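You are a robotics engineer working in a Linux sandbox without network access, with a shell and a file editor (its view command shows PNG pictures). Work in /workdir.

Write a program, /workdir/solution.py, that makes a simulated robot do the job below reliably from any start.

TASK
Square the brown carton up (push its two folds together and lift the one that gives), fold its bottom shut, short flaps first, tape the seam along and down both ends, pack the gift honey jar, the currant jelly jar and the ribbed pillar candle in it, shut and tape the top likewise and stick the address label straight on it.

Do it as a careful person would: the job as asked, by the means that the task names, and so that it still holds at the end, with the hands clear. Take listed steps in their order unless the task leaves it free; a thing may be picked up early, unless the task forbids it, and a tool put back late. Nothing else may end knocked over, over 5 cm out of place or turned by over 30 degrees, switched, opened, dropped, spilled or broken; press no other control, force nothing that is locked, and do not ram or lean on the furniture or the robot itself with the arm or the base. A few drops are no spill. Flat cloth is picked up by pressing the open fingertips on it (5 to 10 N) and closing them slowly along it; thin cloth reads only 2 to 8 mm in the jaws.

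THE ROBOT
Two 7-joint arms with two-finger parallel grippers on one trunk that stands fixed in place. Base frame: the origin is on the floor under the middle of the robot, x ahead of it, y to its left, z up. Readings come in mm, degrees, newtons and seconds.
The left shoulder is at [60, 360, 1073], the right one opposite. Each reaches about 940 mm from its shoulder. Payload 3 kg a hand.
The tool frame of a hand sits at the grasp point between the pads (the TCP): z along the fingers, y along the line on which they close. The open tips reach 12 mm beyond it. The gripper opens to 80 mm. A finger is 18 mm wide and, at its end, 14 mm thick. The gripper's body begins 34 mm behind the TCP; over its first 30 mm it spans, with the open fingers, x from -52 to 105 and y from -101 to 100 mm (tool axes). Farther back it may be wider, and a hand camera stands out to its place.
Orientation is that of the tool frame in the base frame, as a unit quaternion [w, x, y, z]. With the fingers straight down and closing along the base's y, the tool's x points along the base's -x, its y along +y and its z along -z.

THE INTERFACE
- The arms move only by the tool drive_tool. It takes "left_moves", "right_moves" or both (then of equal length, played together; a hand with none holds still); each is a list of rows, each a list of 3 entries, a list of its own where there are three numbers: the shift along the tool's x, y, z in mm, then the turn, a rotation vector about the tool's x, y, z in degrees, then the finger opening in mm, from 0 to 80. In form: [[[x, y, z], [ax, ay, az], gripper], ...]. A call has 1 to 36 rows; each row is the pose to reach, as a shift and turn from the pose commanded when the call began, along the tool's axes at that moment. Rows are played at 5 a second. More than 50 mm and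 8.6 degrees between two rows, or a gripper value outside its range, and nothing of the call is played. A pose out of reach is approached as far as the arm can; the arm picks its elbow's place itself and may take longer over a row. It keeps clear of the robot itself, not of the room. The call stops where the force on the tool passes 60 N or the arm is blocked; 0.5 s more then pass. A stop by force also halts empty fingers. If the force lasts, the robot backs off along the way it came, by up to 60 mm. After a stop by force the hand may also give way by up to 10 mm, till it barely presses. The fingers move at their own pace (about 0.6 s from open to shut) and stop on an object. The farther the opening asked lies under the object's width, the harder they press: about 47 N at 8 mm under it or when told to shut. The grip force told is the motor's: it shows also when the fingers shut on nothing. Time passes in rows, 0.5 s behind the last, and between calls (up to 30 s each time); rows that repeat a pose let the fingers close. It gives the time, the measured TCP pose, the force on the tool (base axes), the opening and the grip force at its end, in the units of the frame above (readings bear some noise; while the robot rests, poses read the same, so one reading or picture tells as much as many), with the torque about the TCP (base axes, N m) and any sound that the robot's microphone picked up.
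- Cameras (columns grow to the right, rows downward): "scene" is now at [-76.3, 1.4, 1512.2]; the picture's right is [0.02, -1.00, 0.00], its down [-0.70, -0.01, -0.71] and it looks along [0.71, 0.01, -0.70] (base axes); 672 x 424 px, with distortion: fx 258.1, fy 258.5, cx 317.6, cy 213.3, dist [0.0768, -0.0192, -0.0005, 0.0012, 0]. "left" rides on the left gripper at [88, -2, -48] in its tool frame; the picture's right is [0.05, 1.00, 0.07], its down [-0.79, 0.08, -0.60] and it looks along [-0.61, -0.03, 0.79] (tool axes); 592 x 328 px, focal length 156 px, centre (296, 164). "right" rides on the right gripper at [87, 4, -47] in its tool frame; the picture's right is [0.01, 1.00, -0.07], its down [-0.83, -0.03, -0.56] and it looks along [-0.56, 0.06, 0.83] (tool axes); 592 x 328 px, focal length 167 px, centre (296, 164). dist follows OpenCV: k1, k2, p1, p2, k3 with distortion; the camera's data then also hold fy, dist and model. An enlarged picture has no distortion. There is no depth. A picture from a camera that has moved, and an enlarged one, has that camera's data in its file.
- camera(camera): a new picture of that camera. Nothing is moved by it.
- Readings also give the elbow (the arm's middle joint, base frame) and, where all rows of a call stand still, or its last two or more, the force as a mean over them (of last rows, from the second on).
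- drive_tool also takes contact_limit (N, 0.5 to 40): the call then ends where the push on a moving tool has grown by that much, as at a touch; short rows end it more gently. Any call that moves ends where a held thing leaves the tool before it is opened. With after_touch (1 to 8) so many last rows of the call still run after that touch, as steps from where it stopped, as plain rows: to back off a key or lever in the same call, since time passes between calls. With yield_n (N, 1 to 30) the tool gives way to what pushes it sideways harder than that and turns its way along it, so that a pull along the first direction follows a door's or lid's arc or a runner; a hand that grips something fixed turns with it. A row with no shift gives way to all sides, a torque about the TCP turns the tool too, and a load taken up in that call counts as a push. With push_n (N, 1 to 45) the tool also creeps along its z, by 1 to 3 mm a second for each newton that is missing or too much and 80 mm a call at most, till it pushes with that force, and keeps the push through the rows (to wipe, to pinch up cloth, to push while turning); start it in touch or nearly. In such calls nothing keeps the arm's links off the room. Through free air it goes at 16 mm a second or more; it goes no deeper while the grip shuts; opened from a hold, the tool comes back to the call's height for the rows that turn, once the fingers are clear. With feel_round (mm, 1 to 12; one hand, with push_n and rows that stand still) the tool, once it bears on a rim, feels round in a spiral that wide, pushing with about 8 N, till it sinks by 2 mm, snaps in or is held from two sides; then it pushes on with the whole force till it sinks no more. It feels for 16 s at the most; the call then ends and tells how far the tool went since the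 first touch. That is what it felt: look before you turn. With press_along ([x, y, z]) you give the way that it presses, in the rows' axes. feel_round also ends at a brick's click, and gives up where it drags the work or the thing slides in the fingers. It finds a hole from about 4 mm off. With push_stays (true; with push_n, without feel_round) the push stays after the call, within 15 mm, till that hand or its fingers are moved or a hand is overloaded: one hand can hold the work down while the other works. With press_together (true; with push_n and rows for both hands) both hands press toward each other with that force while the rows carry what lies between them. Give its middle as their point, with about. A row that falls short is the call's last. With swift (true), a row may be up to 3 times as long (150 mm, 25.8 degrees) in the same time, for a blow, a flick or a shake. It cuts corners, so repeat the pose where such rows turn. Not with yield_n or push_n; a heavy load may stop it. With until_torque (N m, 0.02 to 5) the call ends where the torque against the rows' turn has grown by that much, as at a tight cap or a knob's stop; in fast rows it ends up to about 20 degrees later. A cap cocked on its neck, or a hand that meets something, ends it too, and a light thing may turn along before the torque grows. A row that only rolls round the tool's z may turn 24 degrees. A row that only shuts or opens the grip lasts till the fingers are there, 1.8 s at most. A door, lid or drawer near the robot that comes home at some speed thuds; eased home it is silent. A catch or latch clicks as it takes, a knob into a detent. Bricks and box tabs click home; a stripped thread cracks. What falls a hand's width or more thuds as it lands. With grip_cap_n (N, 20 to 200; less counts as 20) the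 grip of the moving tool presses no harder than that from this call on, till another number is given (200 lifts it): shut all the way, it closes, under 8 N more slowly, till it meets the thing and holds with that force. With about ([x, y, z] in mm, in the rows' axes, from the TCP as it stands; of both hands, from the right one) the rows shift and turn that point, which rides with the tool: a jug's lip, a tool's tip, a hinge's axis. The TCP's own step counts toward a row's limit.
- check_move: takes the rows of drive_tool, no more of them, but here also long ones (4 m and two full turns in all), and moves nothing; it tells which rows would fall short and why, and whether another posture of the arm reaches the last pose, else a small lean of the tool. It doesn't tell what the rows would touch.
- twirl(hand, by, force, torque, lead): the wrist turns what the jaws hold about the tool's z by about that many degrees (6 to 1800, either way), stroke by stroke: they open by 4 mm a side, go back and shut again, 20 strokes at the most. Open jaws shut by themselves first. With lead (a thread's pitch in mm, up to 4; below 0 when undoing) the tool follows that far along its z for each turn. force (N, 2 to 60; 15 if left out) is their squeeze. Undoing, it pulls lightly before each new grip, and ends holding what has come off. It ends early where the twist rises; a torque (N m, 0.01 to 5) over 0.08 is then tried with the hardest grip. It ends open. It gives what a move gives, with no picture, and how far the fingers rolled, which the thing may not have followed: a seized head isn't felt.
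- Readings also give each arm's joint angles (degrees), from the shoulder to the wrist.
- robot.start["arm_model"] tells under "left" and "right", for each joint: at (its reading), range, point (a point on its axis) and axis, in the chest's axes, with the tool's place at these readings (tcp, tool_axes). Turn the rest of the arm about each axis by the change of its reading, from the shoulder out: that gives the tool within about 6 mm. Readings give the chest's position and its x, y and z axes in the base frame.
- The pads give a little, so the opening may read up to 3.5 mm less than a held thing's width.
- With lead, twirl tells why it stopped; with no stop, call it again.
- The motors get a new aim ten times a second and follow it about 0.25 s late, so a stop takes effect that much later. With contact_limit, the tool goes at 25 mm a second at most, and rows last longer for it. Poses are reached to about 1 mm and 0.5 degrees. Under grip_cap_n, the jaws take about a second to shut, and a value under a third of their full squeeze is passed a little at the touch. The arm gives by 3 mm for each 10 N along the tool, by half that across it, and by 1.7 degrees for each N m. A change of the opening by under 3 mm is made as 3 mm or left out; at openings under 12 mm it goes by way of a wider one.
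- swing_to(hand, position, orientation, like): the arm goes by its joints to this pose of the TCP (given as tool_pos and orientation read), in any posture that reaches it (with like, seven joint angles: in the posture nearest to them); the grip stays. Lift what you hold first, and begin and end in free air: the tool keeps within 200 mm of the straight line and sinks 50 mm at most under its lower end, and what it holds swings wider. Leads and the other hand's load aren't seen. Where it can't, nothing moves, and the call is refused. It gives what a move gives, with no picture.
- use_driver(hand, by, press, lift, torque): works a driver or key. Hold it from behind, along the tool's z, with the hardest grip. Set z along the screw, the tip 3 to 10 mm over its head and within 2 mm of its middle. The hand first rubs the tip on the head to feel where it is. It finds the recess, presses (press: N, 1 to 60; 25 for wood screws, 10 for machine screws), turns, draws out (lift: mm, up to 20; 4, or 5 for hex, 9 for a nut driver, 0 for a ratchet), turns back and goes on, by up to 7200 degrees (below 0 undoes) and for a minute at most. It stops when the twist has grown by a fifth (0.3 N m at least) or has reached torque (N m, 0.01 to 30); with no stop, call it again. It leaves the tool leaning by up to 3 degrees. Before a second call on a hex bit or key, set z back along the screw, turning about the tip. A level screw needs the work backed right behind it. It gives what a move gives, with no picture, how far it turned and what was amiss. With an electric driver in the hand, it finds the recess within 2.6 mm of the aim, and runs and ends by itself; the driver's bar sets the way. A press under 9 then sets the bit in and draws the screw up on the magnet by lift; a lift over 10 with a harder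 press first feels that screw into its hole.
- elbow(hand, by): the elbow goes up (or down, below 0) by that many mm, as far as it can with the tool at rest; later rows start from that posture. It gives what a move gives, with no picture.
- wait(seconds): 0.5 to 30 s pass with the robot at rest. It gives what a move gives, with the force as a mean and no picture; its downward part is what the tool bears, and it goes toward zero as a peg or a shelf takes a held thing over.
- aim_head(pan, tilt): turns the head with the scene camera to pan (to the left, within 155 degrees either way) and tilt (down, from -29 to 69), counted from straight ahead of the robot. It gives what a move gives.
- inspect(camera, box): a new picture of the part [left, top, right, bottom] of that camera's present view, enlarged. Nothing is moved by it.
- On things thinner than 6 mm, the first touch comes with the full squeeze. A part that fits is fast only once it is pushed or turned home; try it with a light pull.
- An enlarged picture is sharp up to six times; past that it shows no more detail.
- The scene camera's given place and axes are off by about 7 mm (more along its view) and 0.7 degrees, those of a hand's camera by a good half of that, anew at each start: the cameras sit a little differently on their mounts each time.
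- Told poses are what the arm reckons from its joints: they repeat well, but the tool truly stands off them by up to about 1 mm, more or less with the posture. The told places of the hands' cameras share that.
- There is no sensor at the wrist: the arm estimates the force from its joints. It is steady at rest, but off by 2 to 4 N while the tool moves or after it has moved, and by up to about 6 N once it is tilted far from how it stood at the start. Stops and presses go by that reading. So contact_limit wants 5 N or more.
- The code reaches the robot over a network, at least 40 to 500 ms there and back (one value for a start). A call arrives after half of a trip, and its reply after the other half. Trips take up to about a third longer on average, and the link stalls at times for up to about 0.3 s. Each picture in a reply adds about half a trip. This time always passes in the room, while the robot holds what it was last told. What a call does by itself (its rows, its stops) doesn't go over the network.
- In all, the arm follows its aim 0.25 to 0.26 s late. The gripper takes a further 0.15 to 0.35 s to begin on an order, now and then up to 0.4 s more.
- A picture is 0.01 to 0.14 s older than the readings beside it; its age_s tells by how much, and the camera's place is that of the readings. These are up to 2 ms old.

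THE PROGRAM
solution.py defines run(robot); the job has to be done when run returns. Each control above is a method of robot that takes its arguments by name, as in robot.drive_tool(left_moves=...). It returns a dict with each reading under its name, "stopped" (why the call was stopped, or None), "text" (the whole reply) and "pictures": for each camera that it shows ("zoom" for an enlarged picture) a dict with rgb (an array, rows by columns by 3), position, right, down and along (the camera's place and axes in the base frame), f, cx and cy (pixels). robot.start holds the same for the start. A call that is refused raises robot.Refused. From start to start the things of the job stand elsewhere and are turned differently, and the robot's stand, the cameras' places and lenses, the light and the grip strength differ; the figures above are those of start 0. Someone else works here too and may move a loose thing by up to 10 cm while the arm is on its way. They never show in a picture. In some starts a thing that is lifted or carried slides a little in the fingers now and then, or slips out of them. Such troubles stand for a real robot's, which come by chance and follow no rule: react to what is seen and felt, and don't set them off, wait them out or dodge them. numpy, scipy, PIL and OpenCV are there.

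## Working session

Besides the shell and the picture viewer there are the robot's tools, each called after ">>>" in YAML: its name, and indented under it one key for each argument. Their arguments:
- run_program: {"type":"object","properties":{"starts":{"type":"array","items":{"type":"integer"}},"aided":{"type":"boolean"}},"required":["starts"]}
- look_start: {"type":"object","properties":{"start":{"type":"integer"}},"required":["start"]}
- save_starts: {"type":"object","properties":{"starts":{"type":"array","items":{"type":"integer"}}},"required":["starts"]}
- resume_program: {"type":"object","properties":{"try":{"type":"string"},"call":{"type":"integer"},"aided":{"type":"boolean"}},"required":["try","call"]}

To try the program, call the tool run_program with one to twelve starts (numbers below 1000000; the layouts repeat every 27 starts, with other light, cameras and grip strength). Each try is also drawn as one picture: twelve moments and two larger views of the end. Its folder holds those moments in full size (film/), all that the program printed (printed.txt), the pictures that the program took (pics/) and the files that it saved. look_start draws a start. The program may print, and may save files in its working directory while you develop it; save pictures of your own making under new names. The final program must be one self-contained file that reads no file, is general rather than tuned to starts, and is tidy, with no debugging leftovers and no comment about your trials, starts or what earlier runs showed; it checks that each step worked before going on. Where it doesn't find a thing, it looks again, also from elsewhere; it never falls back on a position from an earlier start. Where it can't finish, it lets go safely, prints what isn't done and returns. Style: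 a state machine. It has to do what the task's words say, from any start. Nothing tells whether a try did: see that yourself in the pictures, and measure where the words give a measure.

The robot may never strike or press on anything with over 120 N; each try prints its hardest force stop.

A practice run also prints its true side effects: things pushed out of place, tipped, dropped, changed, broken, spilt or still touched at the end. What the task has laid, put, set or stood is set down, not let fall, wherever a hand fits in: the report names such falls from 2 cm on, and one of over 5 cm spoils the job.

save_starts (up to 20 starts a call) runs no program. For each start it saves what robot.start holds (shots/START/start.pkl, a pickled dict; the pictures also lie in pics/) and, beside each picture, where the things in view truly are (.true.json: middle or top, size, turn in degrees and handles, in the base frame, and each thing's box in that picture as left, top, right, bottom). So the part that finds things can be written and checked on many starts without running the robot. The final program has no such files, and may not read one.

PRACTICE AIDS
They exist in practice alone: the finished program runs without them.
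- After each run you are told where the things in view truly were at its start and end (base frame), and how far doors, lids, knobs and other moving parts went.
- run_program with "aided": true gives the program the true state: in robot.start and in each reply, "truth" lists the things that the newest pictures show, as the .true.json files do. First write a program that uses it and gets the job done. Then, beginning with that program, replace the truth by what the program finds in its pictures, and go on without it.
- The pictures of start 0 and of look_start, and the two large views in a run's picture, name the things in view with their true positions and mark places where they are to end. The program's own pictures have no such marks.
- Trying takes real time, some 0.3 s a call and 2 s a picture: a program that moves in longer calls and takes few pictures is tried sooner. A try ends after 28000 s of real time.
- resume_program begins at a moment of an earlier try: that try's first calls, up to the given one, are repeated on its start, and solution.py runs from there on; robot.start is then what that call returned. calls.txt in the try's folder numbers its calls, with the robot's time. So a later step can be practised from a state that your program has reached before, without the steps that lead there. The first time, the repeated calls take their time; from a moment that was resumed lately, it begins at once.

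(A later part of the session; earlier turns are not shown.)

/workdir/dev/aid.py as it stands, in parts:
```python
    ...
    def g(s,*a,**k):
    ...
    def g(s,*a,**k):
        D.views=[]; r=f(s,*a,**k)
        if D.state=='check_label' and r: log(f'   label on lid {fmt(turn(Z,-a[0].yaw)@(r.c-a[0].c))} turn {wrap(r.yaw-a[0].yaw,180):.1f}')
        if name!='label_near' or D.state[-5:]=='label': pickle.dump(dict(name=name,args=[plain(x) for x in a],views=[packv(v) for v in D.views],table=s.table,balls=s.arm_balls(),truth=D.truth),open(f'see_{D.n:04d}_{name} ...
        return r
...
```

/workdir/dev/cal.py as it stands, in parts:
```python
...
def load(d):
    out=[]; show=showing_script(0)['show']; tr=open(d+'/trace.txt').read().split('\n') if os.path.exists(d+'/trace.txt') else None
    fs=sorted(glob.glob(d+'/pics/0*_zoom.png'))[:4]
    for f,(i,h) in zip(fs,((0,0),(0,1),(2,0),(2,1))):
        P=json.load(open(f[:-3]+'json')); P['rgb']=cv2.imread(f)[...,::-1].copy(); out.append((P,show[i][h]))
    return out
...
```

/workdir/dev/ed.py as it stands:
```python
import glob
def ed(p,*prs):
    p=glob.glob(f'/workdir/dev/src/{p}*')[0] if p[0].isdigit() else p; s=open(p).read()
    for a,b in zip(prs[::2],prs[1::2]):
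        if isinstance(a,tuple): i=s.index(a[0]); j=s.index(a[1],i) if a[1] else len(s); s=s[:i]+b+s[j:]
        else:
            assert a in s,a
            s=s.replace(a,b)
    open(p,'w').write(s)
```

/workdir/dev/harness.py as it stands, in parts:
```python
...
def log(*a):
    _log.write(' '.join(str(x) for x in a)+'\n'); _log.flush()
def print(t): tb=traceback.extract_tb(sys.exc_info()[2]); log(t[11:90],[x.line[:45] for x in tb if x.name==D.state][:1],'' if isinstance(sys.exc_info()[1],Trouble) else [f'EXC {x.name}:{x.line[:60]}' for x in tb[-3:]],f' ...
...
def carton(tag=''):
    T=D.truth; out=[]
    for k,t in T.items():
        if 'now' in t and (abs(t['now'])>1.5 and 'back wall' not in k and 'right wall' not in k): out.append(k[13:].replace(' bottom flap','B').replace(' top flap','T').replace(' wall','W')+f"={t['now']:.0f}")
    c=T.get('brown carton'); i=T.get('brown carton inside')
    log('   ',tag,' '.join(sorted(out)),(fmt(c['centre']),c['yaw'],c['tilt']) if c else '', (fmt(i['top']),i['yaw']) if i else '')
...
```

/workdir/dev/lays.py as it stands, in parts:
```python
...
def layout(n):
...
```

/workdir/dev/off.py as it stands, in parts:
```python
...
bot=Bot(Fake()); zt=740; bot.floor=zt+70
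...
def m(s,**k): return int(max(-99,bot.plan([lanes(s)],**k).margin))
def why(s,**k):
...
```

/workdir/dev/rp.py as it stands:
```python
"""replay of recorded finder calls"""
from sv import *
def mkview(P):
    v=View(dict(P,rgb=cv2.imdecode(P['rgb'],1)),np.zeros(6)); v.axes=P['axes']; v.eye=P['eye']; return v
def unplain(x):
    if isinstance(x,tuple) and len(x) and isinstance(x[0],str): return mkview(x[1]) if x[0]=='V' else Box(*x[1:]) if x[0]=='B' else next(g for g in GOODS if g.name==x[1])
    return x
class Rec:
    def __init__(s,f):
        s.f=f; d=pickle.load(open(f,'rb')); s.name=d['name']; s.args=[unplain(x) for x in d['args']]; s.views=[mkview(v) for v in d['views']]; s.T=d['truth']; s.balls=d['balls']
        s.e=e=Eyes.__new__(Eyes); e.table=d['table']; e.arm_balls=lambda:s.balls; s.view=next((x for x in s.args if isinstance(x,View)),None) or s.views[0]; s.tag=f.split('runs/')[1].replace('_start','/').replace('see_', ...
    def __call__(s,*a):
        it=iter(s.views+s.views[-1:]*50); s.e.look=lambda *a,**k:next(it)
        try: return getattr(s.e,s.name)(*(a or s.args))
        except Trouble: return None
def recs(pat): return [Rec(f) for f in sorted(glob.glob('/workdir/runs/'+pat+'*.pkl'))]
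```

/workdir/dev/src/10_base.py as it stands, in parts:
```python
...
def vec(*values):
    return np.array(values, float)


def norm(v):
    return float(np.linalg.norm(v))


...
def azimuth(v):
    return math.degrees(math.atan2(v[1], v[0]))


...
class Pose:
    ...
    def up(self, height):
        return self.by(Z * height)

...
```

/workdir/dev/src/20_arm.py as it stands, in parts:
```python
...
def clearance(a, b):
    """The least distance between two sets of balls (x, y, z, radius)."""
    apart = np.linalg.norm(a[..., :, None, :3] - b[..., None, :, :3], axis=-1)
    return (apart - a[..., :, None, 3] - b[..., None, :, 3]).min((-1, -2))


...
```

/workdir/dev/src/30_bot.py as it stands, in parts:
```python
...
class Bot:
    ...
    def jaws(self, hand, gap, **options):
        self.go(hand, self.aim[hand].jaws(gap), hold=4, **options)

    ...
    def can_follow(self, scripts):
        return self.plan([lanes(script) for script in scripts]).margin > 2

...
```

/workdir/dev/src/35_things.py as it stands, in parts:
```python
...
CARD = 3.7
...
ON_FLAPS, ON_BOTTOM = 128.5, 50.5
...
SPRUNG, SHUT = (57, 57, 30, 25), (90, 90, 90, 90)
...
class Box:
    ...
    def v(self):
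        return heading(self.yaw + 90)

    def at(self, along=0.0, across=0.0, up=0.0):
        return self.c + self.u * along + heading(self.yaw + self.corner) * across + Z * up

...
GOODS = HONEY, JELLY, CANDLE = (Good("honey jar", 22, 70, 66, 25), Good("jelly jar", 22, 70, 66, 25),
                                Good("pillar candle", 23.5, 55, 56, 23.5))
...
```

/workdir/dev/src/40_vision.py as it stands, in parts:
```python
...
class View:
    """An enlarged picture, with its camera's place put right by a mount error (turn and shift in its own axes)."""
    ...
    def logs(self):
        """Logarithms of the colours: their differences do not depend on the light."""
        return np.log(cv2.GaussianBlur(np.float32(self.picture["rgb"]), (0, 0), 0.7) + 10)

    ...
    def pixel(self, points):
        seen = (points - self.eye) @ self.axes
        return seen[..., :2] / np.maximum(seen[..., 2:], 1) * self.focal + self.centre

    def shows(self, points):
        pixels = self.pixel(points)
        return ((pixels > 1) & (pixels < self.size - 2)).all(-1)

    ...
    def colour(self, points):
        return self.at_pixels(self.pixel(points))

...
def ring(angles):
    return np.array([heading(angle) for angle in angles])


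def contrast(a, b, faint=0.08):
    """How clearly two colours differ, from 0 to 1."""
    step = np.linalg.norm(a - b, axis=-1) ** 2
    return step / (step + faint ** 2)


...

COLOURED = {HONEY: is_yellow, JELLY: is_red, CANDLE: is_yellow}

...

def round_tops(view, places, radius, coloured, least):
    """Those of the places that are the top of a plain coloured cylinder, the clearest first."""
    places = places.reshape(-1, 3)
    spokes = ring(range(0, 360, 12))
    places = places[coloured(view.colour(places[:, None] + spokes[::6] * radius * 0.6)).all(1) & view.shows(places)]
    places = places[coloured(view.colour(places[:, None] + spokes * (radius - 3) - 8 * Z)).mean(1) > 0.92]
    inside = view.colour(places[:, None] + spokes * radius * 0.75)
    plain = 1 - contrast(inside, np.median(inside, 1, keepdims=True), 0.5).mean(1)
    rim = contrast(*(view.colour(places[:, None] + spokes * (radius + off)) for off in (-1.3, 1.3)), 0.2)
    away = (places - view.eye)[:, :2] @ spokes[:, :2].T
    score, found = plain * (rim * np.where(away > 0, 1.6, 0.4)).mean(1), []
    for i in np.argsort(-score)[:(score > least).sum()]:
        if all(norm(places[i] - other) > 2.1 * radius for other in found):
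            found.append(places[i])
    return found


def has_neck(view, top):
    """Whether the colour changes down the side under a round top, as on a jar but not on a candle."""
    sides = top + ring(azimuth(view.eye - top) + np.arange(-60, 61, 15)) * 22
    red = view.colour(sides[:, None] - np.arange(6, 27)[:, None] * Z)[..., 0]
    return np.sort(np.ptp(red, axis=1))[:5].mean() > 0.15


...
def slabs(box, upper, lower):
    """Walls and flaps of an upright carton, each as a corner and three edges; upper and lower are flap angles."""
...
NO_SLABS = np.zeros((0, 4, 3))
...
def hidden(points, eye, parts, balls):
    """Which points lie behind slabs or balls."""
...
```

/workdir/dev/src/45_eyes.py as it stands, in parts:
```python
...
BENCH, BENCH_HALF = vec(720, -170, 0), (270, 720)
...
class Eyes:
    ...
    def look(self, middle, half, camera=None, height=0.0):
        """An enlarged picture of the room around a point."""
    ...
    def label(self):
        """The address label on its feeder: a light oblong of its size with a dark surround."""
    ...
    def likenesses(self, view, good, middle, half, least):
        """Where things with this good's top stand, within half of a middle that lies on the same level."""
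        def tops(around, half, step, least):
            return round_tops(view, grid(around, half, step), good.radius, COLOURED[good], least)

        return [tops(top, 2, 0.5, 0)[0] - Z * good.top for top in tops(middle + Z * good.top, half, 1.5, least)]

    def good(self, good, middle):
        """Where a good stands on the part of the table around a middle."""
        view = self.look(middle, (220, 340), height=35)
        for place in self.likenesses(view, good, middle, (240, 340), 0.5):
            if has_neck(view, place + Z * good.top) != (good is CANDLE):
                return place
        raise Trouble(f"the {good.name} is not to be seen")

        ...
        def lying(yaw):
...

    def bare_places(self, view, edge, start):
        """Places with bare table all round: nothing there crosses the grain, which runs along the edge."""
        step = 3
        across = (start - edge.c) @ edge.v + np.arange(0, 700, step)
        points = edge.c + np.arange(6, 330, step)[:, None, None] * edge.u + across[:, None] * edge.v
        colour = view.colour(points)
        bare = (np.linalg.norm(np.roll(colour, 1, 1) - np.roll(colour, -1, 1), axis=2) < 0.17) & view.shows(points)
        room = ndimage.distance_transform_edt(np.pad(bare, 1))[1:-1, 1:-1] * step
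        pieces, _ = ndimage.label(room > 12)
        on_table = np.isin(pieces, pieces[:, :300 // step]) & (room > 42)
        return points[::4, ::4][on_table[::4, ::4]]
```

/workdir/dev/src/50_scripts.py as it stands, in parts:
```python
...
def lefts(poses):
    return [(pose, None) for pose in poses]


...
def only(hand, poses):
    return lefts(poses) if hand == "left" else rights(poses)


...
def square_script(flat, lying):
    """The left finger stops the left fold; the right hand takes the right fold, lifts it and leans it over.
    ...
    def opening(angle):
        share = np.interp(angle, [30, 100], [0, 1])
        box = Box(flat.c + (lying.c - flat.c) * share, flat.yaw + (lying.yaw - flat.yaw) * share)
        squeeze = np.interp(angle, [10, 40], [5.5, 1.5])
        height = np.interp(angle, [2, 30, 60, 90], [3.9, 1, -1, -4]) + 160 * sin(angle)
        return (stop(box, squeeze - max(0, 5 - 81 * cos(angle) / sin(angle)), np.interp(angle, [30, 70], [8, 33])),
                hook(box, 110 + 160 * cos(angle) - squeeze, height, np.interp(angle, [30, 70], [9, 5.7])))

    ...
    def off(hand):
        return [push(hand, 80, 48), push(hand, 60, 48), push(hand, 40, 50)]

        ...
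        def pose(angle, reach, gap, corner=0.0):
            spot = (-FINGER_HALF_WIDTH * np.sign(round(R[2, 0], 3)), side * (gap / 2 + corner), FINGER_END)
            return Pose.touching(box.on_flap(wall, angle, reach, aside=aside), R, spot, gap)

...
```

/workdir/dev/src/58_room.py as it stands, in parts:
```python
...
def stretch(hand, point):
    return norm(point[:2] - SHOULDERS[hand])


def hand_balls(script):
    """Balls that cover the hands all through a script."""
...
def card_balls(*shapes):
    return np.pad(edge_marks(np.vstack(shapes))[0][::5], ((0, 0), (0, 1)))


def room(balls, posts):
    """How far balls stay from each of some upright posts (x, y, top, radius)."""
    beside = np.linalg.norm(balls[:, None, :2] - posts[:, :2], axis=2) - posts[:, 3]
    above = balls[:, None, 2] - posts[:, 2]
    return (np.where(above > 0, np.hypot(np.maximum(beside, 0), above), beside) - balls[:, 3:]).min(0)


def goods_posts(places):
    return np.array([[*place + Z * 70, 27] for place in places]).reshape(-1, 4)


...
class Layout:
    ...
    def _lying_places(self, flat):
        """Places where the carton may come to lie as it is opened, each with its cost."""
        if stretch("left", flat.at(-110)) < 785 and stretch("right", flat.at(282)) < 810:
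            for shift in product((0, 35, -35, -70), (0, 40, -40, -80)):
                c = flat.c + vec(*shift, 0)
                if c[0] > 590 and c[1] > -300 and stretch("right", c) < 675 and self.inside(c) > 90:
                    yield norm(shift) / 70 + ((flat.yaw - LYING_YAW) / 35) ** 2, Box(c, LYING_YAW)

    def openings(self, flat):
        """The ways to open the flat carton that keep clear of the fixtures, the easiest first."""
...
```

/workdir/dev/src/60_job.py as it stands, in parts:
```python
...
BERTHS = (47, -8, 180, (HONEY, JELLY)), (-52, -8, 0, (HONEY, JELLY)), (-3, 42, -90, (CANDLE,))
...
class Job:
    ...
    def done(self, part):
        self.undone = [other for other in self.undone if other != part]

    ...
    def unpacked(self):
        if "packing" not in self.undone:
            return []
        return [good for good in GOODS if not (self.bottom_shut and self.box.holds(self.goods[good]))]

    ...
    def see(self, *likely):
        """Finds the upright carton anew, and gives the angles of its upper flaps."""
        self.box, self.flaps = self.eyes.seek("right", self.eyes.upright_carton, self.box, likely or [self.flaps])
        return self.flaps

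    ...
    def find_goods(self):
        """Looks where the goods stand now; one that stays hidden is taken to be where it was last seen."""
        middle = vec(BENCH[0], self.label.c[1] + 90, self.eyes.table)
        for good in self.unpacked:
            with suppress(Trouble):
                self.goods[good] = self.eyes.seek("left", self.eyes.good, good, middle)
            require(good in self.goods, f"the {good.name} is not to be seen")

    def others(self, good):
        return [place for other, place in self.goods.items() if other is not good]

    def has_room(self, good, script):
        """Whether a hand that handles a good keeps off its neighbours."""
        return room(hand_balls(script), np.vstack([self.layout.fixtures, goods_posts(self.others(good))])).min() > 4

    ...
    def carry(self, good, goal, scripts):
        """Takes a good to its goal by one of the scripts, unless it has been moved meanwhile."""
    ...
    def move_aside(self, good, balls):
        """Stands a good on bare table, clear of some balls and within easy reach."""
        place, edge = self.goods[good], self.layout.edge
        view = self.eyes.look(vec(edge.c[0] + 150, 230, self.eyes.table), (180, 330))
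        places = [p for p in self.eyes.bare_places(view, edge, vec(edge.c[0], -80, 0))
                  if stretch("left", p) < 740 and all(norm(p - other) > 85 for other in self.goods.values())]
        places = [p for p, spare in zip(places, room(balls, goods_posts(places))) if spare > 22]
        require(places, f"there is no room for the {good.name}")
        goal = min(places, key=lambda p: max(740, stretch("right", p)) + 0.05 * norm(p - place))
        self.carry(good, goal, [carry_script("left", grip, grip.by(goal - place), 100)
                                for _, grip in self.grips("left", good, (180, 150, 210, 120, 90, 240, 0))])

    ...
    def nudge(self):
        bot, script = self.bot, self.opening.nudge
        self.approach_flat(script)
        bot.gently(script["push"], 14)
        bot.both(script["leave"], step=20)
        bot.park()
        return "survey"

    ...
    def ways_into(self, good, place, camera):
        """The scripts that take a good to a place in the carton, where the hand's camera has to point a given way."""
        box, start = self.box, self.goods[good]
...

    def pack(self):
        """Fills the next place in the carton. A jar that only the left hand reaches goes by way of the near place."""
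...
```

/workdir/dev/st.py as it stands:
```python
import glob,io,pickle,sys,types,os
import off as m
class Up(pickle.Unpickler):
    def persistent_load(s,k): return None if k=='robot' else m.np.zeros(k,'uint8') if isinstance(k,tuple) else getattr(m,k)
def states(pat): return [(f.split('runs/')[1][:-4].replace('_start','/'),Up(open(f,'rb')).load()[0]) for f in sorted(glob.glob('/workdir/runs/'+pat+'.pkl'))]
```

View /tmp/m.png

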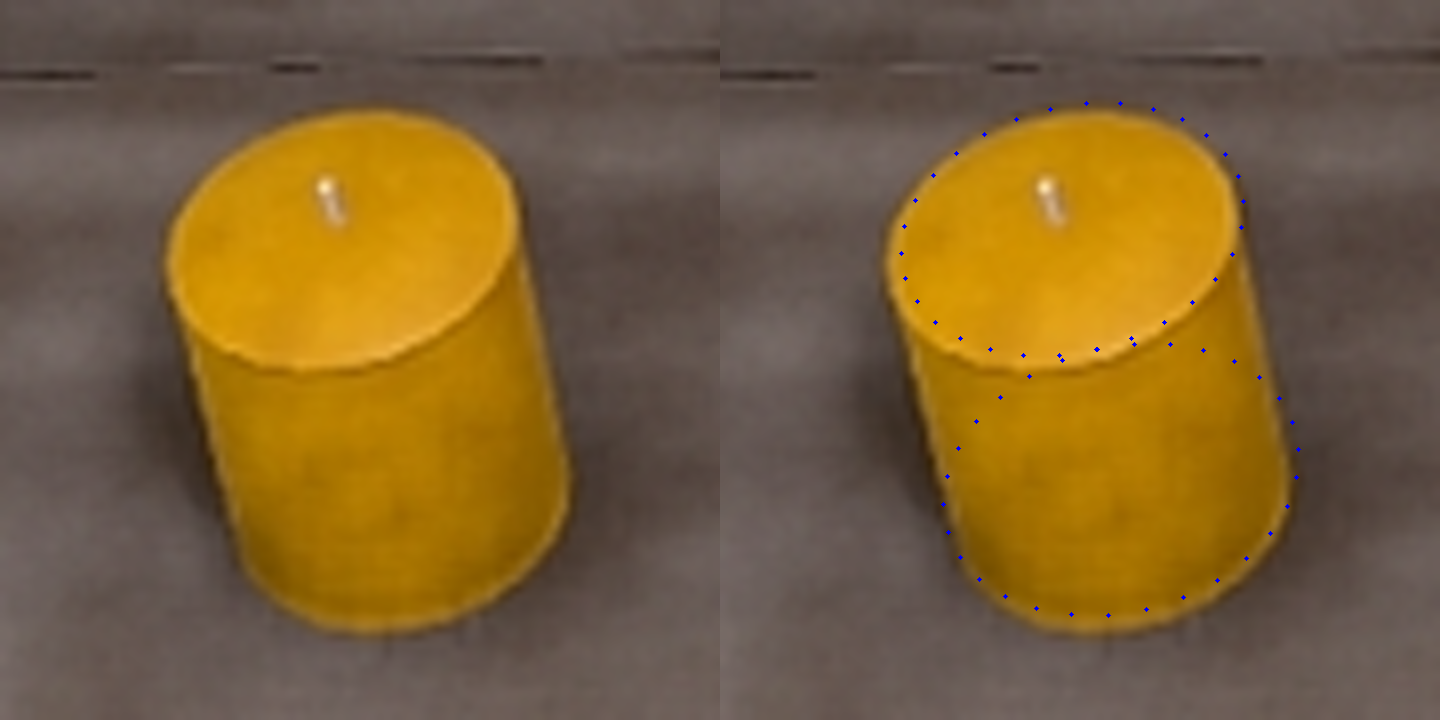

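```bash
cd /workdir/dev; cat > e1.py <<'E'
from ed import ed
ed('40',('def round_tops','def has_neck'),'''def round_tops(view, places, radius, coloured, least):
    """Those of the places that are the top of a plain coloured cylinder, the clearest first; glare may whiten a part."""
    def around(radius, down=0, every=1):
        return view.colour(places[:, None] + spokes[::every] * radius - Z * down)

    places, spokes = places.reshape(-1, 3), ring(range(0, 360, 12))
    places = places[(coloured(around(0.7 * radius, every=5)).mean(1) > 0.6) & view.shows(places)]
    side = around(radius - 3, 8)
    places = places[(coloured(side) | (side[..., 0] > GLARE)).mean(1) > 0.92]
    inside = around(0.75 * radius)
    own = np.median(inside, 1, keepdims=True)
    plain = 1 - contrast(inside[..., :2], own[..., :2], 0.3).mean(1)
    far = (places - view.eye)[:, :2] @ spokes[:, :2].T > 0
    rim = (contrast(around(radius - 1.3), around(radius + 1.3), 0.2) * np.where(far, 1.6, 0.4)).mean(1)
    apart = 2 * (contrast(around(radius + 4), own, 0.6) * far).mean(1)
    score, found = plain * rim * np.sqrt(apart), []
    for i in np.argsort(-score)[:(score > least).sum()]:
        if all(norm(places[i] - other) > 2.1 * radius for other in found):
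            found.append(places[i])
    return found


''','''COLOURED = {''','''GLARE = math.log(240)
COLOURED = {''')
E
python e1.py; cat > tgood.py <<'E'
from rp import *
from multiprocessing import Pool
def one(f):
    r=Rec(f); a=r.args if r.name=='good' else r.args[1:]; good,middle=a[:2]; v=r.view
    t=[t for k,t in r.T.items() if good.name in k]
    if not t: return None
    t=t[0]; p=vec(*t['centre'][:2],middle[2])
    def sc(top): return next((round(float(l),2) for l in np.arange(1,0,-.02) if round_tops(v,(top+Z*good.top)[None],good.radius,COLOURED[good],l)),0)
    L=r.e.likenesses(v,good,middle,(240,340) if r.name=='good' else 125,0.25)
    G=[vec(*x['centre'][:2],middle[2]) for k,x in r.T.items() if any(g.name in k for g in GOODS)]
    true=max([sc(q) for q in L if norm(q-p)<12]+[0]); false=max([sc(q) for q in L if min(norm(q-g) for g in G)>25]+[0])
    got=r()
    return r.tag,r.name,t['tilt'],true,false,None if got is None else round(norm(got-p),1)
if __name__=='__main__':
    fs=sorted(f for p in sys.argv[1:] for f in glob.glob(f'/workdir/runs/{p}/see_*_good*.pkl'))
    R=[x for x in Pool(8).map(one,fs,8) if x]
    for name in('good','good_below'):
        S=[x for x in R if x[1]==name]; A=np.array([x[3:5] for x in S]); np.set_printoptions(precision=2)
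        print(name,len(S),'true pct',np.percentile(A[:,0],[2,5,10,50]),'false pct',np.percentile(A[:,1],[50,90,98,100]),'err',np.percentile([x[5] for x in S if x[5] is not None],[50,90,98]))
    print(*[f'{x[0]} {x[2:]};' for x in R if x[5] is None or x[5]>8 or x[3]<.55 or x[4]>.5])
E
nproc; time python tgood.py '08[46]_*' | sed 's/_good//g' | cut -c1-3500
```

```text
2
good 328 true pct [0.   0.1  0.63 0.8 ] false pct [0.34 0.5  0.64 0.76] err [1.9  4.75 6.9 ]
good_below 123 true pct [0.   0.   0.48 0.68] false pct [0.   0.4  0.5  0.54] err [2.5 6.6 7.6]
084/0/0052_jel (90, 0, 0, None); 084/0/0054_jel (90, 0, 0, None); 084/0/0060_below_jel (90, 0, 0, None); 084/0/0073_jel (90, 0, 0, None); 084/0/0075_jel (90, 0, 0, None); 084/0/0081_below_jel (90, 0, 0, None); 084/13/0028_hon (0, 0.88, 0.56, 4.0); 084/13/0055_hon (0, 0.88, 0.52, 4.0); 084/13/0101_hon (0, 0.88, 0.52, 4.0); 086/1/0399_below_jel (0, 0.52, 0, 2.1); 086/1/0407_below_jel (0, 0.46, 0, 5.1); 086/13/0028_hon (0, 0.88, 0.56, 3.5); 086/13/0044_hon (0, 0.88, 0.54, 3.5); 086/13/0117_hon (0, 0.88, 0.52, 3.5); 086/13/0135_hon (0, 0.88, 0.52, 3.5); 086/14/0311_hon (0, 0.86, 0.6, 3.1); 086/14/0313_pil (0, 0.8, 0.64, 0.5); 086/14/0333_pil (0, 0.8, 0.64, 0.5); 086/14/0348_below_jel (0, 0.4, 0, None); 086/14/0353_pil (0, 0.8, 0.64, 0.6); 086/14/0373_pil (0, 0.8, 0.64, 0.1); 086/14/0392_pil (0, 0.8, 0.64, 0.1); 086/14/0411_pil (0, 0.78, 0.64, 1.2); 086/14/0415_below_pil (0, 0, 0, None); 086/14/0419_pil (0, 0.78, 0.64, 1.2); 086/14/0422_below_pil (0, 0, 0, None); 086/14/0427_pil (0, 0.76, 0.62, 0.8); 086/14/0428_pil (0, 0.78, 0.64, 1.2); 086/14/0431_below_pil (0, 0, 0, None); 086/14/0435_pil (0, 0.78, 0.64, 1.2); 086/14/0438_below_pil (0, 0, 0, None); 086/17/0367_below_hon (0, 0.54, 0.4, 4.8); 086/17/0372_hon (0, 0.28, 0.66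, None); 086/17/0374_hon (0, 0.8, 0.76, 1.7); 086/2/0108_pil (0, 0.82, 0.36, None); 086/3/0374_pil (0, 0.76, 0.52, 0.8); 086/3/0388_below_hon (0, 0.5, 0.42, 8.0); 086/3/0391_below_hon (0, 0.48, 0.46, 6.8); 086/3/0394_below_hon (0, 0.48, 0.44, 7.6); 086/3/0397_below_hon (0, 0.46, 0.42, 7.5); 086/3/0402_hon (0, 0, 0.48, None); 086/3/0403_hon (0, 0, 0, None); 086/3/0405_hon (0, 0, 0.3, None); 086/3/0411_below_hon (0, 0, 0.44, None); 086/3/0418_below_hon (0, 0.78, 0.54, 5.1); 086/3/0424_hon (0, 0, 0.5, 145.3); 086/3/0425_hon (0, 0, 0, None); 086/3/0427_hon (0, 0, 0.34, None); 086/3/0432_below_hon (0, 0, 0.36, None); 086/3/0437_hon (0, 0, 0.5, None); 086/3/0438_hon (0, 0, 0, None); 086/3/0440_hon (0, 0, 0.34, None); 086/3/0445_below_hon (0, 0, 0.36, None); 086/4/0039_jel (0, 0.6, 0, 11.0); 086/4/0040_pil (0, 0, 0.7, 27.7); 086/4/0077_pil (0, 0, 0.72, 27.7); 086/4/0104_pil (0, 0, 0.72, 27.8); 086/4/0131_pil (0, 0, 0.7, 27.7);
real	1m32.901s
user	2m57.483s
sys	0m5.697s
```

```bash
cd /workdir/dev; cat > vg.py <<'E'
from rp import *
ims=[]
for pat in sys.argv[1:]:
  a,b,c=pat.split('/')
  for r in recs(f'0{a}_start{b}/see_{int(c):04d}_good'):
    a=r.args if r.name=='good' else r.args[1:]; good,middle=a[:2]; v=r.view; im=v.picture['rgb'][...,::-1].copy()
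    def sc(top): return next((round(float(l),2) for l in np.arange(1,0,-.02) if round_tops(v,(top+Z*good.top)[None],good.radius,COLOURED[good],l)),0)
    for q in r.e.likenesses(v,good,middle,(240,340) if r.name=='good' else 125,0.35):
        for s in ring(range(0,360,24)): cv2.circle(im,tuple(v.pixel(q+Z*good.top+s*good.radius).astype(int).tolist()),1,(255,0,0),-1)
        cv2.putText(im,f'{sc(q):.2f}',tuple(v.pixel(q+Z*good.top).astype(int).tolist()),0,.45,(0,255,0),1)
    cv2.putText(im,pat+good.name,(0,14),0,.5,(0,255,255),1); ims.append(cv2.resize(im,(520,310)))
while len(ims)%3: ims.append(ims[0]*0)
cv2.imwrite('/tmp/m.png',np.vstack([np.hstack(ims[i:i+3]) for i in range(0,len(ims),3)]))
E
python vg.py 86/2/108 86/14/348 86/17/374 86/1/407 86/14/313 86/3/391
```

```text
(no output)
```

View /tmp/m.png

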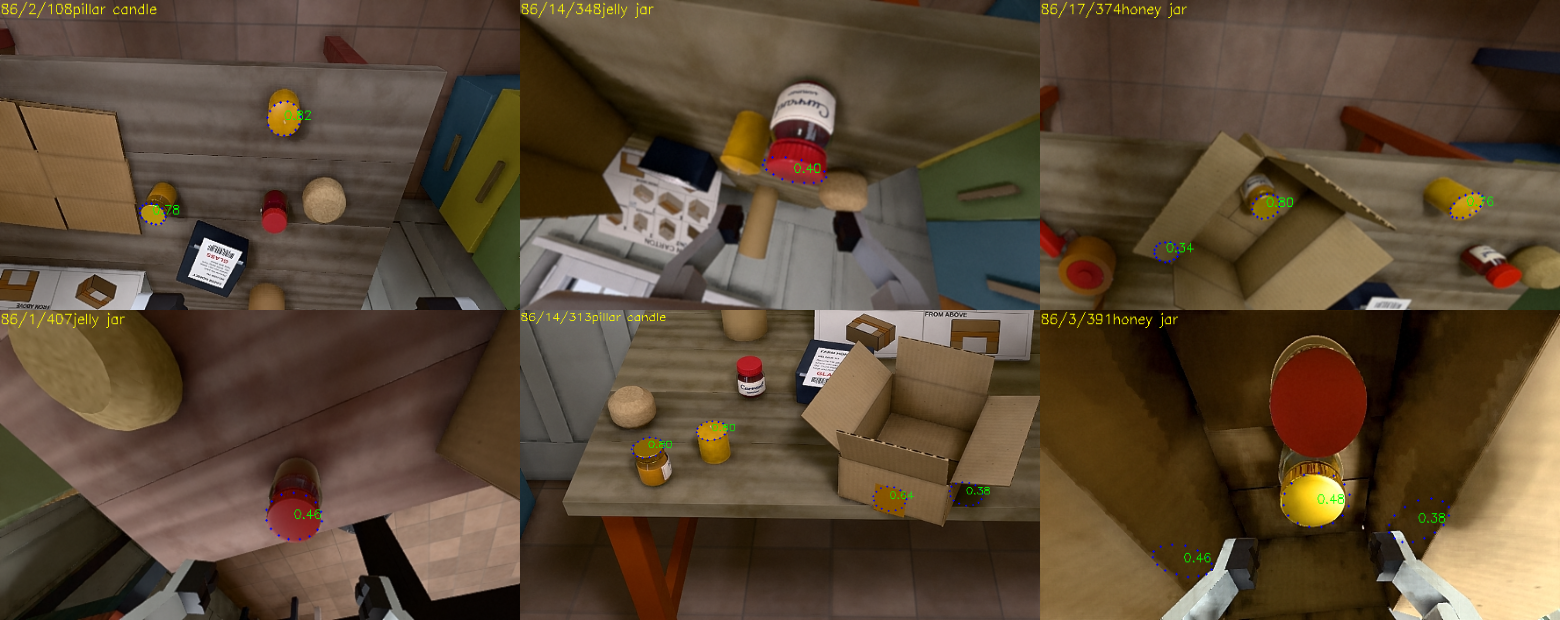

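```bash
cd /workdir/dev; cat > t6.py <<'E'
from rp import *
np.set_printoptions(precision=2)
R={}
seen=set()
for f in sorted(glob.glob('/workdir/runs/08[46]_*/see_*_good_[hp][oi]*.pkl')):
    r=Rec(f); good,middle=r.args[:2]; v=r.view; t=[t for k,t in r.T.items() if good.name in k]
    if not t or '086/4' in r.tag: continue
    p=vec(*t[0]['centre'][:2],middle[2]); key=(r.tag.split('/')[1],good.name,tuple(p[:2]//20),tuple(v.eye//100))
    if key in seen: continue
    seen.add(key); L=r.e.likenesses(v,good,p,10,0.5)
    if not L: continue
    top=L[0]+Z*good.top; row=[]
    for rad,lo,hi,ch in((22,6,27,0),(22,10,35,0),(23,10,45,0),(22,6,27,1),(22,10,35,1)):
        sides = top + ring(azimuth(v.eye - top) + np.arange(-60, 61, 15)) * rad
        red = v.colour(sides[:, None] - np.arange(lo,hi)[:, None] * Z)[..., ch]
        row.append(np.sort(np.ptp(red, axis=1))[:5].mean())
    R.setdefault((good.name,v.eye[0]<100),[]).append(row)
for k,a in R.items(): a=np.array(a); print(k,len(a),a.min(0),np.median(a,0),a.max(0))
E
python t6.py
```

```text
('honey jar', np.True_) 18 [0.24 0.4  0.35 0.25 0.39] [0.33 0.55 0.55 0.35 0.57] [0.43 0.92 0.95 0.46 1.16]
('pillar candle', np.True_) 22 [0.04 0.03 0.04 0.05 0.04] [0.06 0.08 0.16 0.06 0.09] [0.07 0.12 0.19 0.08 0.13]
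('honey jar', np.False_) 1 [0.19 0.19 0.36 0.21 0.3 ] [0.19 0.19 0.36 0.21 0.3 ] [0.19 0.19 0.36 0.21 0.3 ]
('pillar candle', np.False_) 1 [0.18 0.1  0.14 0.21 0.1 ] [0.18 0.1  0.14 0.21 0.1 ] [0.18 0.1  0.14 0.21 0.1 ]
```

```bash
cd /workdir/dev; cat > e1.py <<'E'
from ed import ed
ed('40','''    red = view.colour(sides[:, None] - np.arange(6, 27)[:, None] * Z)[..., 0]
    return np.sort(np.ptp(red, axis=1))[:5].mean() > 0.15''','''    green = view.colour(sides[:, None] - np.arange(10, 35)[:, None] * Z)[..., 1]
    return np.sort(np.ptp(green, axis=1))[:5].mean() > 0.22''',
'''    score, found = plain * rim * np.sqrt(apart), []''','''    light = own[:, 0, 0] > np.median(view.logs[::8, ::8, 0]) - 0.2
    score, found = plain * rim * np.sqrt(apart) * light, []''')
ed('45',('    def good(self, good, middle):','            if has_neck'),'''    def good(self, good, middle, half):
        """Where a good stands, within half of a middle."""
        view = self.look(middle + Z * 35, np.maximum(half, 120), height=35)
        for place in self.likenesses(view, good, middle, half, 0.55):
''','middle, 18, 0.4)','middle, 18, 0.3)')
ed('60','''BERTHS = (47, -8, 180, (HONEY, JELLY)), (-52, -8, 0, (HONEY, JELLY)), (-3, 42, -90, (CANDLE,))''',
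'''BERTHS = (47, -8, 180, (HONEY, JELLY)), (-3, 42, -90, (CANDLE,)), (-52, -8, 0, (HONEY, JELLY))''',
'''        middle = vec(BENCH[0], self.label.c[1] + 90, self.eyes.table)
''','''        middle = vec(BENCH[0], self.box.c[1] + 450 if self.bottom_shut else self.label.c[1] + 90, self.eyes.table)
''','self.eyes.good, good, middle)','self.eyes.good, good, middle, (230, 340))',
'eyes.good, good, last)','eyes.good, good, last, 150 if good in self.unpacked else 45)',
'''            last = vec(*self.let_go_at[:2], eyes.table)
''','''            self.goods[good] = last = vec(*self.let_go_at[:2], eyes.table)
''',
('    def has_room','    def grips'),'''    def has_room(self, good, script):
        """Whether a hand that handles a good keeps off its neighbours, and off the flaps of the open carton."""
        balls = hand_balls(script)
        if self.bottom_shut and good in self.unpacked and clearance(balls, self.carton_balls()) < 6:
            return False
        return room(balls, np.vstack([self.layout.fixtures, goods_posts(self.others(good))])).min() > 4

    def carton_balls(self):
        return card_balls(slabs(self.box, self.flaps, SHUT))

''',
'''        return [(yaw, pose.jaws(0)) for yaw, pose in zip(yaws, poses) if self.has_room(good, {"": lefts([pose])})]''',
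'''        return [(yaw, pose.jaws(0)) for yaw, pose in zip(yaws, poses)
                if self.has_room(good, {"reach": only(hand, [pose.up(60), pose.up(30), pose])})]''',
('    def pack(self):','    def make_room'),'''    def pack(self):
        """Fills the next place in the carton. Where no hand reaches both good and place, it goes by the last place."""
        if not self.unpacked:
            self.done("packing")
            return "fold_short"
        self.find_goods()
        box = self.box
        berths = [(box.at(along, across, 2 * CARD - ON_BOTTOM), box.yaw + camera, goods)
                  for along, across, camera, goods in BERTHS]
        stowed = {i: good for i, (place, _, goods) in enumerate(berths[:-1]) for good in goods
                  if norm(self.goods[good] - place) < 36}
        due = berths[min(set(range(len(berths))) - set(stowed))]
        waiting = sorted((good for good in due[2] if good not in stowed.values()), key=self.unpacked.count)
        for (place, camera, _), good in product((due, berths[-1]), waiting):
            scripts = self.ways_into(good, place, camera)
            if all(norm(place - other) > 45 for other in self.goods.values()) and self.bot.can_follow(scripts):
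                self.carry(good, place, scripts)
                self.see()
                return "pack"
        self.move_aside(waiting[0], self.carton_balls() + vec(0, 0, -40, 25))
        return "pack"

''')
E
python e1.py; python b.py; cat lays.py | head -50; grep -c . ../runs/086_start9/log.txt; ls ../runs/086_start9/pics | grep png | sed -n '18,24p' | tr '\n' ' '; grep -E "^(30|31) " ../runs/086_start9/trace.txt | cut -c1-80
```

```text
ok
from off import *
import json
def layout(n):
    st=pickle.load(open(f'/workdir/shots/{n}/start.pkl','rb')); P=dict(st['pictures']['scene']); K=np.array([[P['f'],0,P['cx']],[0,P['f'],P['cy']],[0,0,1]])
    P['rgb']=cv2.undistort(P['rgb'],K,np.array(P['dist'],float)); v=View(P,np.zeros(6))
    d=json.load(open(f'/workdir/shots/{n}/pics/000_scene.true.json')); d=d if isinstance(d,list) else d.get('things',d); T={t['name']:t for t in d}
    c=T['brown carton inside']; flat=Box(Box(vec(*c['top']),c['yaw']).at(0,42,-83),c['yaw'],2); e=Eyes.__new__(Eyes); e.table=zt=flat.c[2]
    edge=e.table_edge(v,flat); t=T['address label']; label=Box(vec(*t['centre']),t['yaw']+90)
    if 'red tape gun' in T: t=T['red tape gun']; gun=Box(vec(*t['centre'][:2],zt),t['yaw']-2)
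    else:
        try: gun=e.gun(v,BENCH,BENCH_HALF,2.5)
        except Trouble: gun=Box(flat.at(80)+vec(40,-330,0),.1)
    goods={g:vec(*next(t for k,t in T.items() if g.name in k)['centre'][:2],zt) for g in GOODS}
    return flat,edge,label,gun,goods
def f2(b): return f'{b.c[0]:.0f},{b.c[1]:.0f},{b.yaw:.0f}'
def one(n):
    t=time.time(); flat,edge,label,gun,goods=layout(n); L=Layout(edge,label,gun); bot.floor=flat.c[2]+60
    out=f'{n} flat {f2(flat)} gun {f2(gun)} spot {L.spot[:2]} in{L.inside(L.spot):.0f} rm{room(L.work_balls,L.fixtures).min():.0f}'
    global nudge_script
    for it in range(4):
        seen={}; o=None
        for i,o_ in zip(range(30),L.openings(flat)):
            mm=m(o_.nudge or square_script(flat,o_.lying))
            if mm>2: o=o_; break
        if o is None: out+=' NONE'; break
        if it==0: out+=f' move{(room(np.vstack([o.balls,L.work_balls]),goods_posts(goods.values()))<15).sum()}'
        if not o.nudge: out+=f' | sq#{i} m{mm} {f2(o.lying)} st{[m(stand_script(o.lying,Box(L.spot+Z*ON_FLAPS,WORK_YAW),k)) for k in(20,30)]}'; break
        nd=next(nd for nd in NUDGES if norm(nudge_script(flat,*nd)['push'][-1][1].p-o.nudge['push'][-1][1].p)<.01); flat=nudged(flat,*nd); out+=f' | {"R" if nd[0][0] else "F"}{nd[1:]}#{i} m{mm} y{flat.yaw:.0f}'
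    return out+f' {time.time()-t:.0f}s'
if __name__=='__main__':
    from multiprocessing import Pool
    print(*Pool(4).map(one,[int(a) for a in sys.argv[1:]] or range(20)),sep='\n')
18
034_zoom.png 036_zoom.png 037_zoom.png 038_zoom.png 042_zoom.png 043_zoom.png 044_zoom.png 30 0s insp survey>find_goods>seek>good  | | 
31 0s insp clear_way>move_aside  | | 
```

```bash
cd /workdir/dev; cat > bp.py <<'E'
from st import *
from off import *
import json
ims=[]
for pat in sys.argv[1:]:
    a,b,c=pat.split('/'); n,j=states(f'0{a}_start{b}/st_{int(c):04d}_*')[0]; f=f'/workdir/runs/0{a}_start{b}/pics/{int(c)+1:03d}_zoom.'
    P=json.load(open(f+'json')); P['rgb']=cv2.imread(f+'png')[...,::-1].copy(); v=View(P,j.eyes.mounts['scene']); edge=j.layout.edge; im=cv2.imread(f+'png')
    pl=j.eyes.bare_places(v,edge,vec(edge.c[0],-80,0)); sp=room(j.needed,goods_posts(pl))
    for p,s in zip(pl,sp): cv2.circle(im,tuple(v.pixel(p).astype(int).tolist()),2,(255,0,0) if stretch('left',p)>740 else (0,0,255) if s<22 else (0,255,255) if any(norm(p-o)<85 for o in j.goods.values()) else (0,255,0),-1)
    for t in range(-500,700,20): cv2.circle(im,tuple(v.pixel(edge.at(0,t)).astype(int).tolist()),1,(255,255,255),-1)
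    print(pat,edge.c,edge.yaw,j.flat.c,j.flat.yaw,j.opening.lying.c,bool(j.opening.nudge),room(j.needed,goods_posts(j.goods.values())),room(j.opening.balls,goods_posts(j.goods.values())))
    ims.append(im)
while len(ims)%2: ims.append(ims[0]*0)
cv2.imwrite('/tmp/m.png',np.vstack([np.hstack(ims[i:i+2]) for i in range(0,len(ims),2)]))
E
python bp.py 86/9/30 86/6/57 86/17/57 86/13/73; cat > t6.py <<'E'
from st import *
from off import *
for n,j in states('086_start6/st_*')+states('084_start6/st_01[0-3]*'):
    if hasattr(j,'flat') and 'survey' not in n: print(n,j.flat.c,j.flat.yaw,j.layout.edge.c,j.layout.inside(j.flat.at(80)),j.opening and j.opening.nudge and [p[1].p for p in j.opening.nudge['push'][1::5]],j.opening and j.opening.lying.c)
E
python t6.py | sed 's/array//g'
```

```text
86/9/30 [ 581. -120.  730.] 0.0 [688. -40. 730.] -86.04297141027465 [ 688. -120.  730.] False [125. -11.  72.] [125. -11.  72.]
086/6/st_0030_clear_way [ 716. -392.  746.] -71.11661922202549 [ 521. -449.  746.] 222.47823061489248 [([ 892., -480.,  763.]), ([ 739., -565.,  763.])] [ 634. -272.  746.]
086/6/st_0057_clear_way [ 716. -392.  746.] -71.16294285211795 [ 520. -449.  746.] 222.47823061489248 [([ 891., -480.,  763.]), ([ 739., -565.,  763.])] [ 634. -272.  746.]
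086/6/st_0085_nudge [ 716. -392.  746.] -71.2759349576051 [ 520. -449.  746.] 222.47823061489248 [([ 891., -481.,  763.]), ([ 738., -566.,  763.])] [ 634. -272.  746.]
086/6/st_0103_nudge [ 643. -392.  746.] -105.31418983532106 [ 520. -465.  746.] 102.47823061489254 [([ 627., -678.,  762.]), ([ 721., -565.,  762.])] [ 647. -261.  746.]
086/6/st_0147_end [ 582. -312.  746.] -73.77671922951404 [ 529. -389.  746.] 74.47823061489251 None None
084/6/st_0116_nudge [ 645. -390.  746.] -105.79994169266982 [ 519. -463.  746.] 104.47823061489251 [([ 598., -667.,  762.]), ([ 673., -547.,  762.])] [ 637. -268.  746.]
084/6/st_0134_square [ 633. -270.  746.] -88.58386224113947 [ 534. -347.  746.] 100.47823061489257 None [ 668. -270.  746.]Traceback (most recent call last):
  File "/workdir/dev/bp.py", line 7, in <module>
    P=json.load(open(f+'json')); P['rgb']=cv2.imread(f+'png')[...,::-1].copy(); v=View(P,j.eyes.mounts['scene']); edge=j.layout.edge; im=cv2.imread(f+'png')
                ~~~~^^^^^^^^^^
FileNotFoundError: [Errno 2] No such file or directory: '/workdir/runs/086_start6/pics/058_zoom.json'
```

View /tmp/m.png

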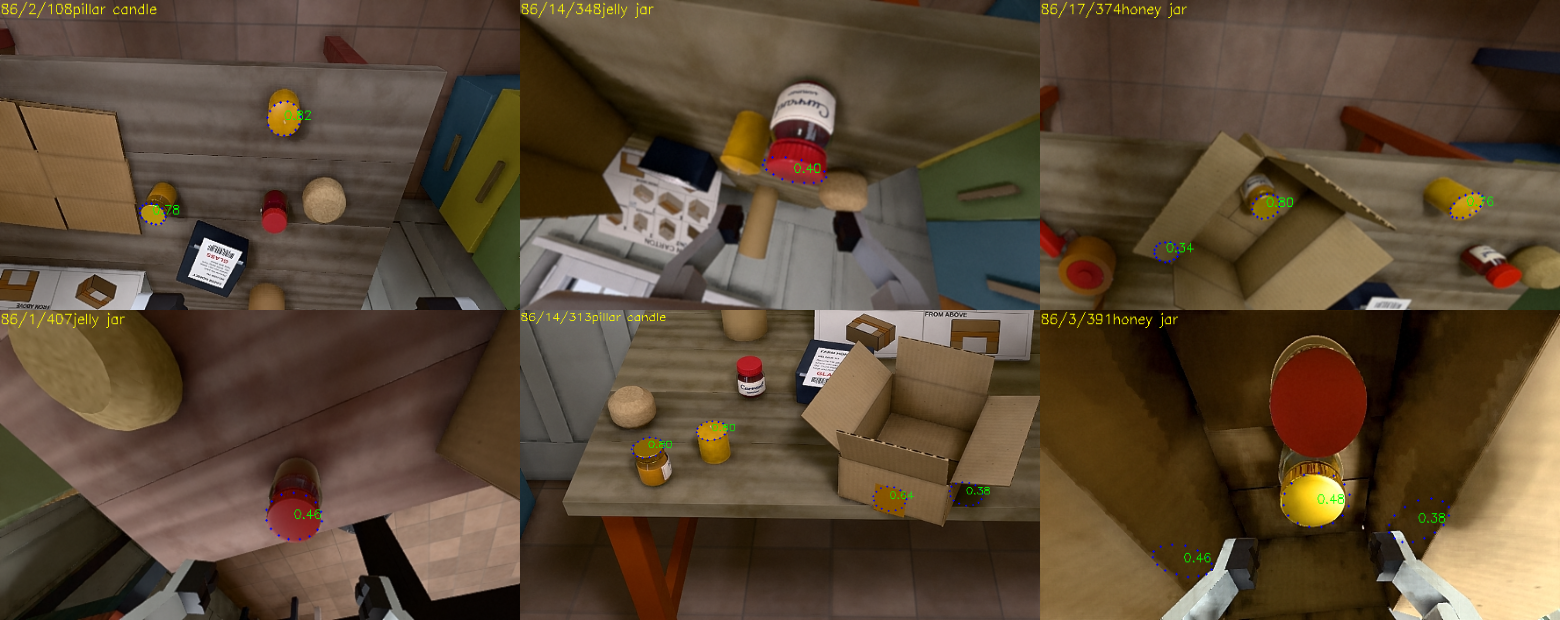

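```bash
cd /workdir/dev; python bp.py 86/9/30 86/17/30 86/6/30 86/13/30 >/dev/null && python mont.py -c 1 -w 1200 /tmp/m.png >/dev/null
```

```text
(no output)
```

View /tmp/m.png

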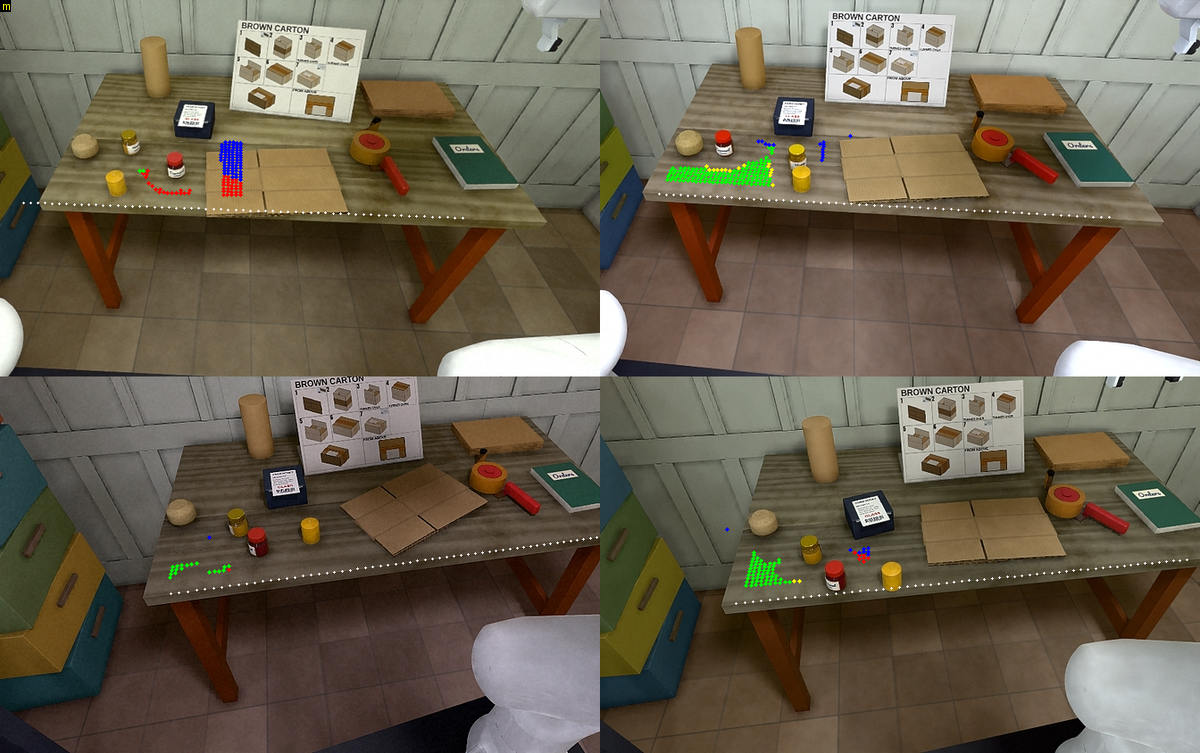

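```bash
cd /workdir/dev; cat > e1.py <<'E'
from ed import ed
ed('45',('    def bare_places','        room = ndimage'),'''    def bare_places(self, view, edge, start, goods):
        """Places with only table or goods all round: nothing else there crosses the grain, which runs along the edge."""
        step = 3
        across = (start - edge.c) @ edge.v + np.arange(0, 700, step)
        points = edge.c + np.arange(6, 330, step)[:, None, None] * edge.u + across[:, None] * edge.v
        colour = ndimage.uniform_filter1d(view.colour(points), 3, 0)
        marked = np.linalg.norm(np.roll(colour, 1, 1) - np.roll(colour, -1, 1), axis=2) > 0.17
        balls = np.array([[*place + Z * up, 36] for place in goods for up in (5, 35, 65)])
        marked &= ~hidden(points.reshape(-1, 3), view.eye, NO_SLABS, balls).reshape(marked.shape)
        marks, _ = ndimage.label(marked, np.ones((3, 3)))
        bare = (~marked | (np.bincount(marks.ravel())[marks] < 12)) & view.shows(points)
''')
ed('60','vec(edge.c[0], -80, 0))','vec(edge.c[0], -80, 0), self.goods.values())','for other in self.goods.values())]\n        places','for other in self.others(good))]\n        places')
E
python e1.py; sed -i 's/vec(edge.c\[0\],-80,0))/vec(edge.c[0],-80,0),j.goods.values())/' bp.py; python bp.py 86/9/30 86/17/30 86/6/30 86/13/30 86/0/30 86/1/30 86/2/30 86/3/30 84/4/30 86/14/30 >/dev/null; python - <<'E'
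import cv2,numpy as np
im=cv2.imread('/tmp/m.png'); H,W=424,672
T=[im[r*H+70:r*H+300,c*W:c*W+330] for r in range(5) for c in range(2)]
cv2.imwrite('/tmp/m.png',np.vstack([np.hstack(T[:5]),np.hstack(T[5:])]))
E
cat > t6.py <<'E'
from st import *
from off import *
import off
n,j=states('086_start6/st_0147*')[0]; off.bot=j.bot; L=j.layout
print(L.edge.yaw,[(round(c,1),b.c[:2]) for c,b in L._lying_places(j.flat)])
for o in islice(L.openings(j.flat),6): print(bool(o.nudge),o.lying.c,why(o.nudge or square_script(j.flat,o.lying)))
E
python t6.py | sed 's/array//g'
```

```text
-7.0 []
```

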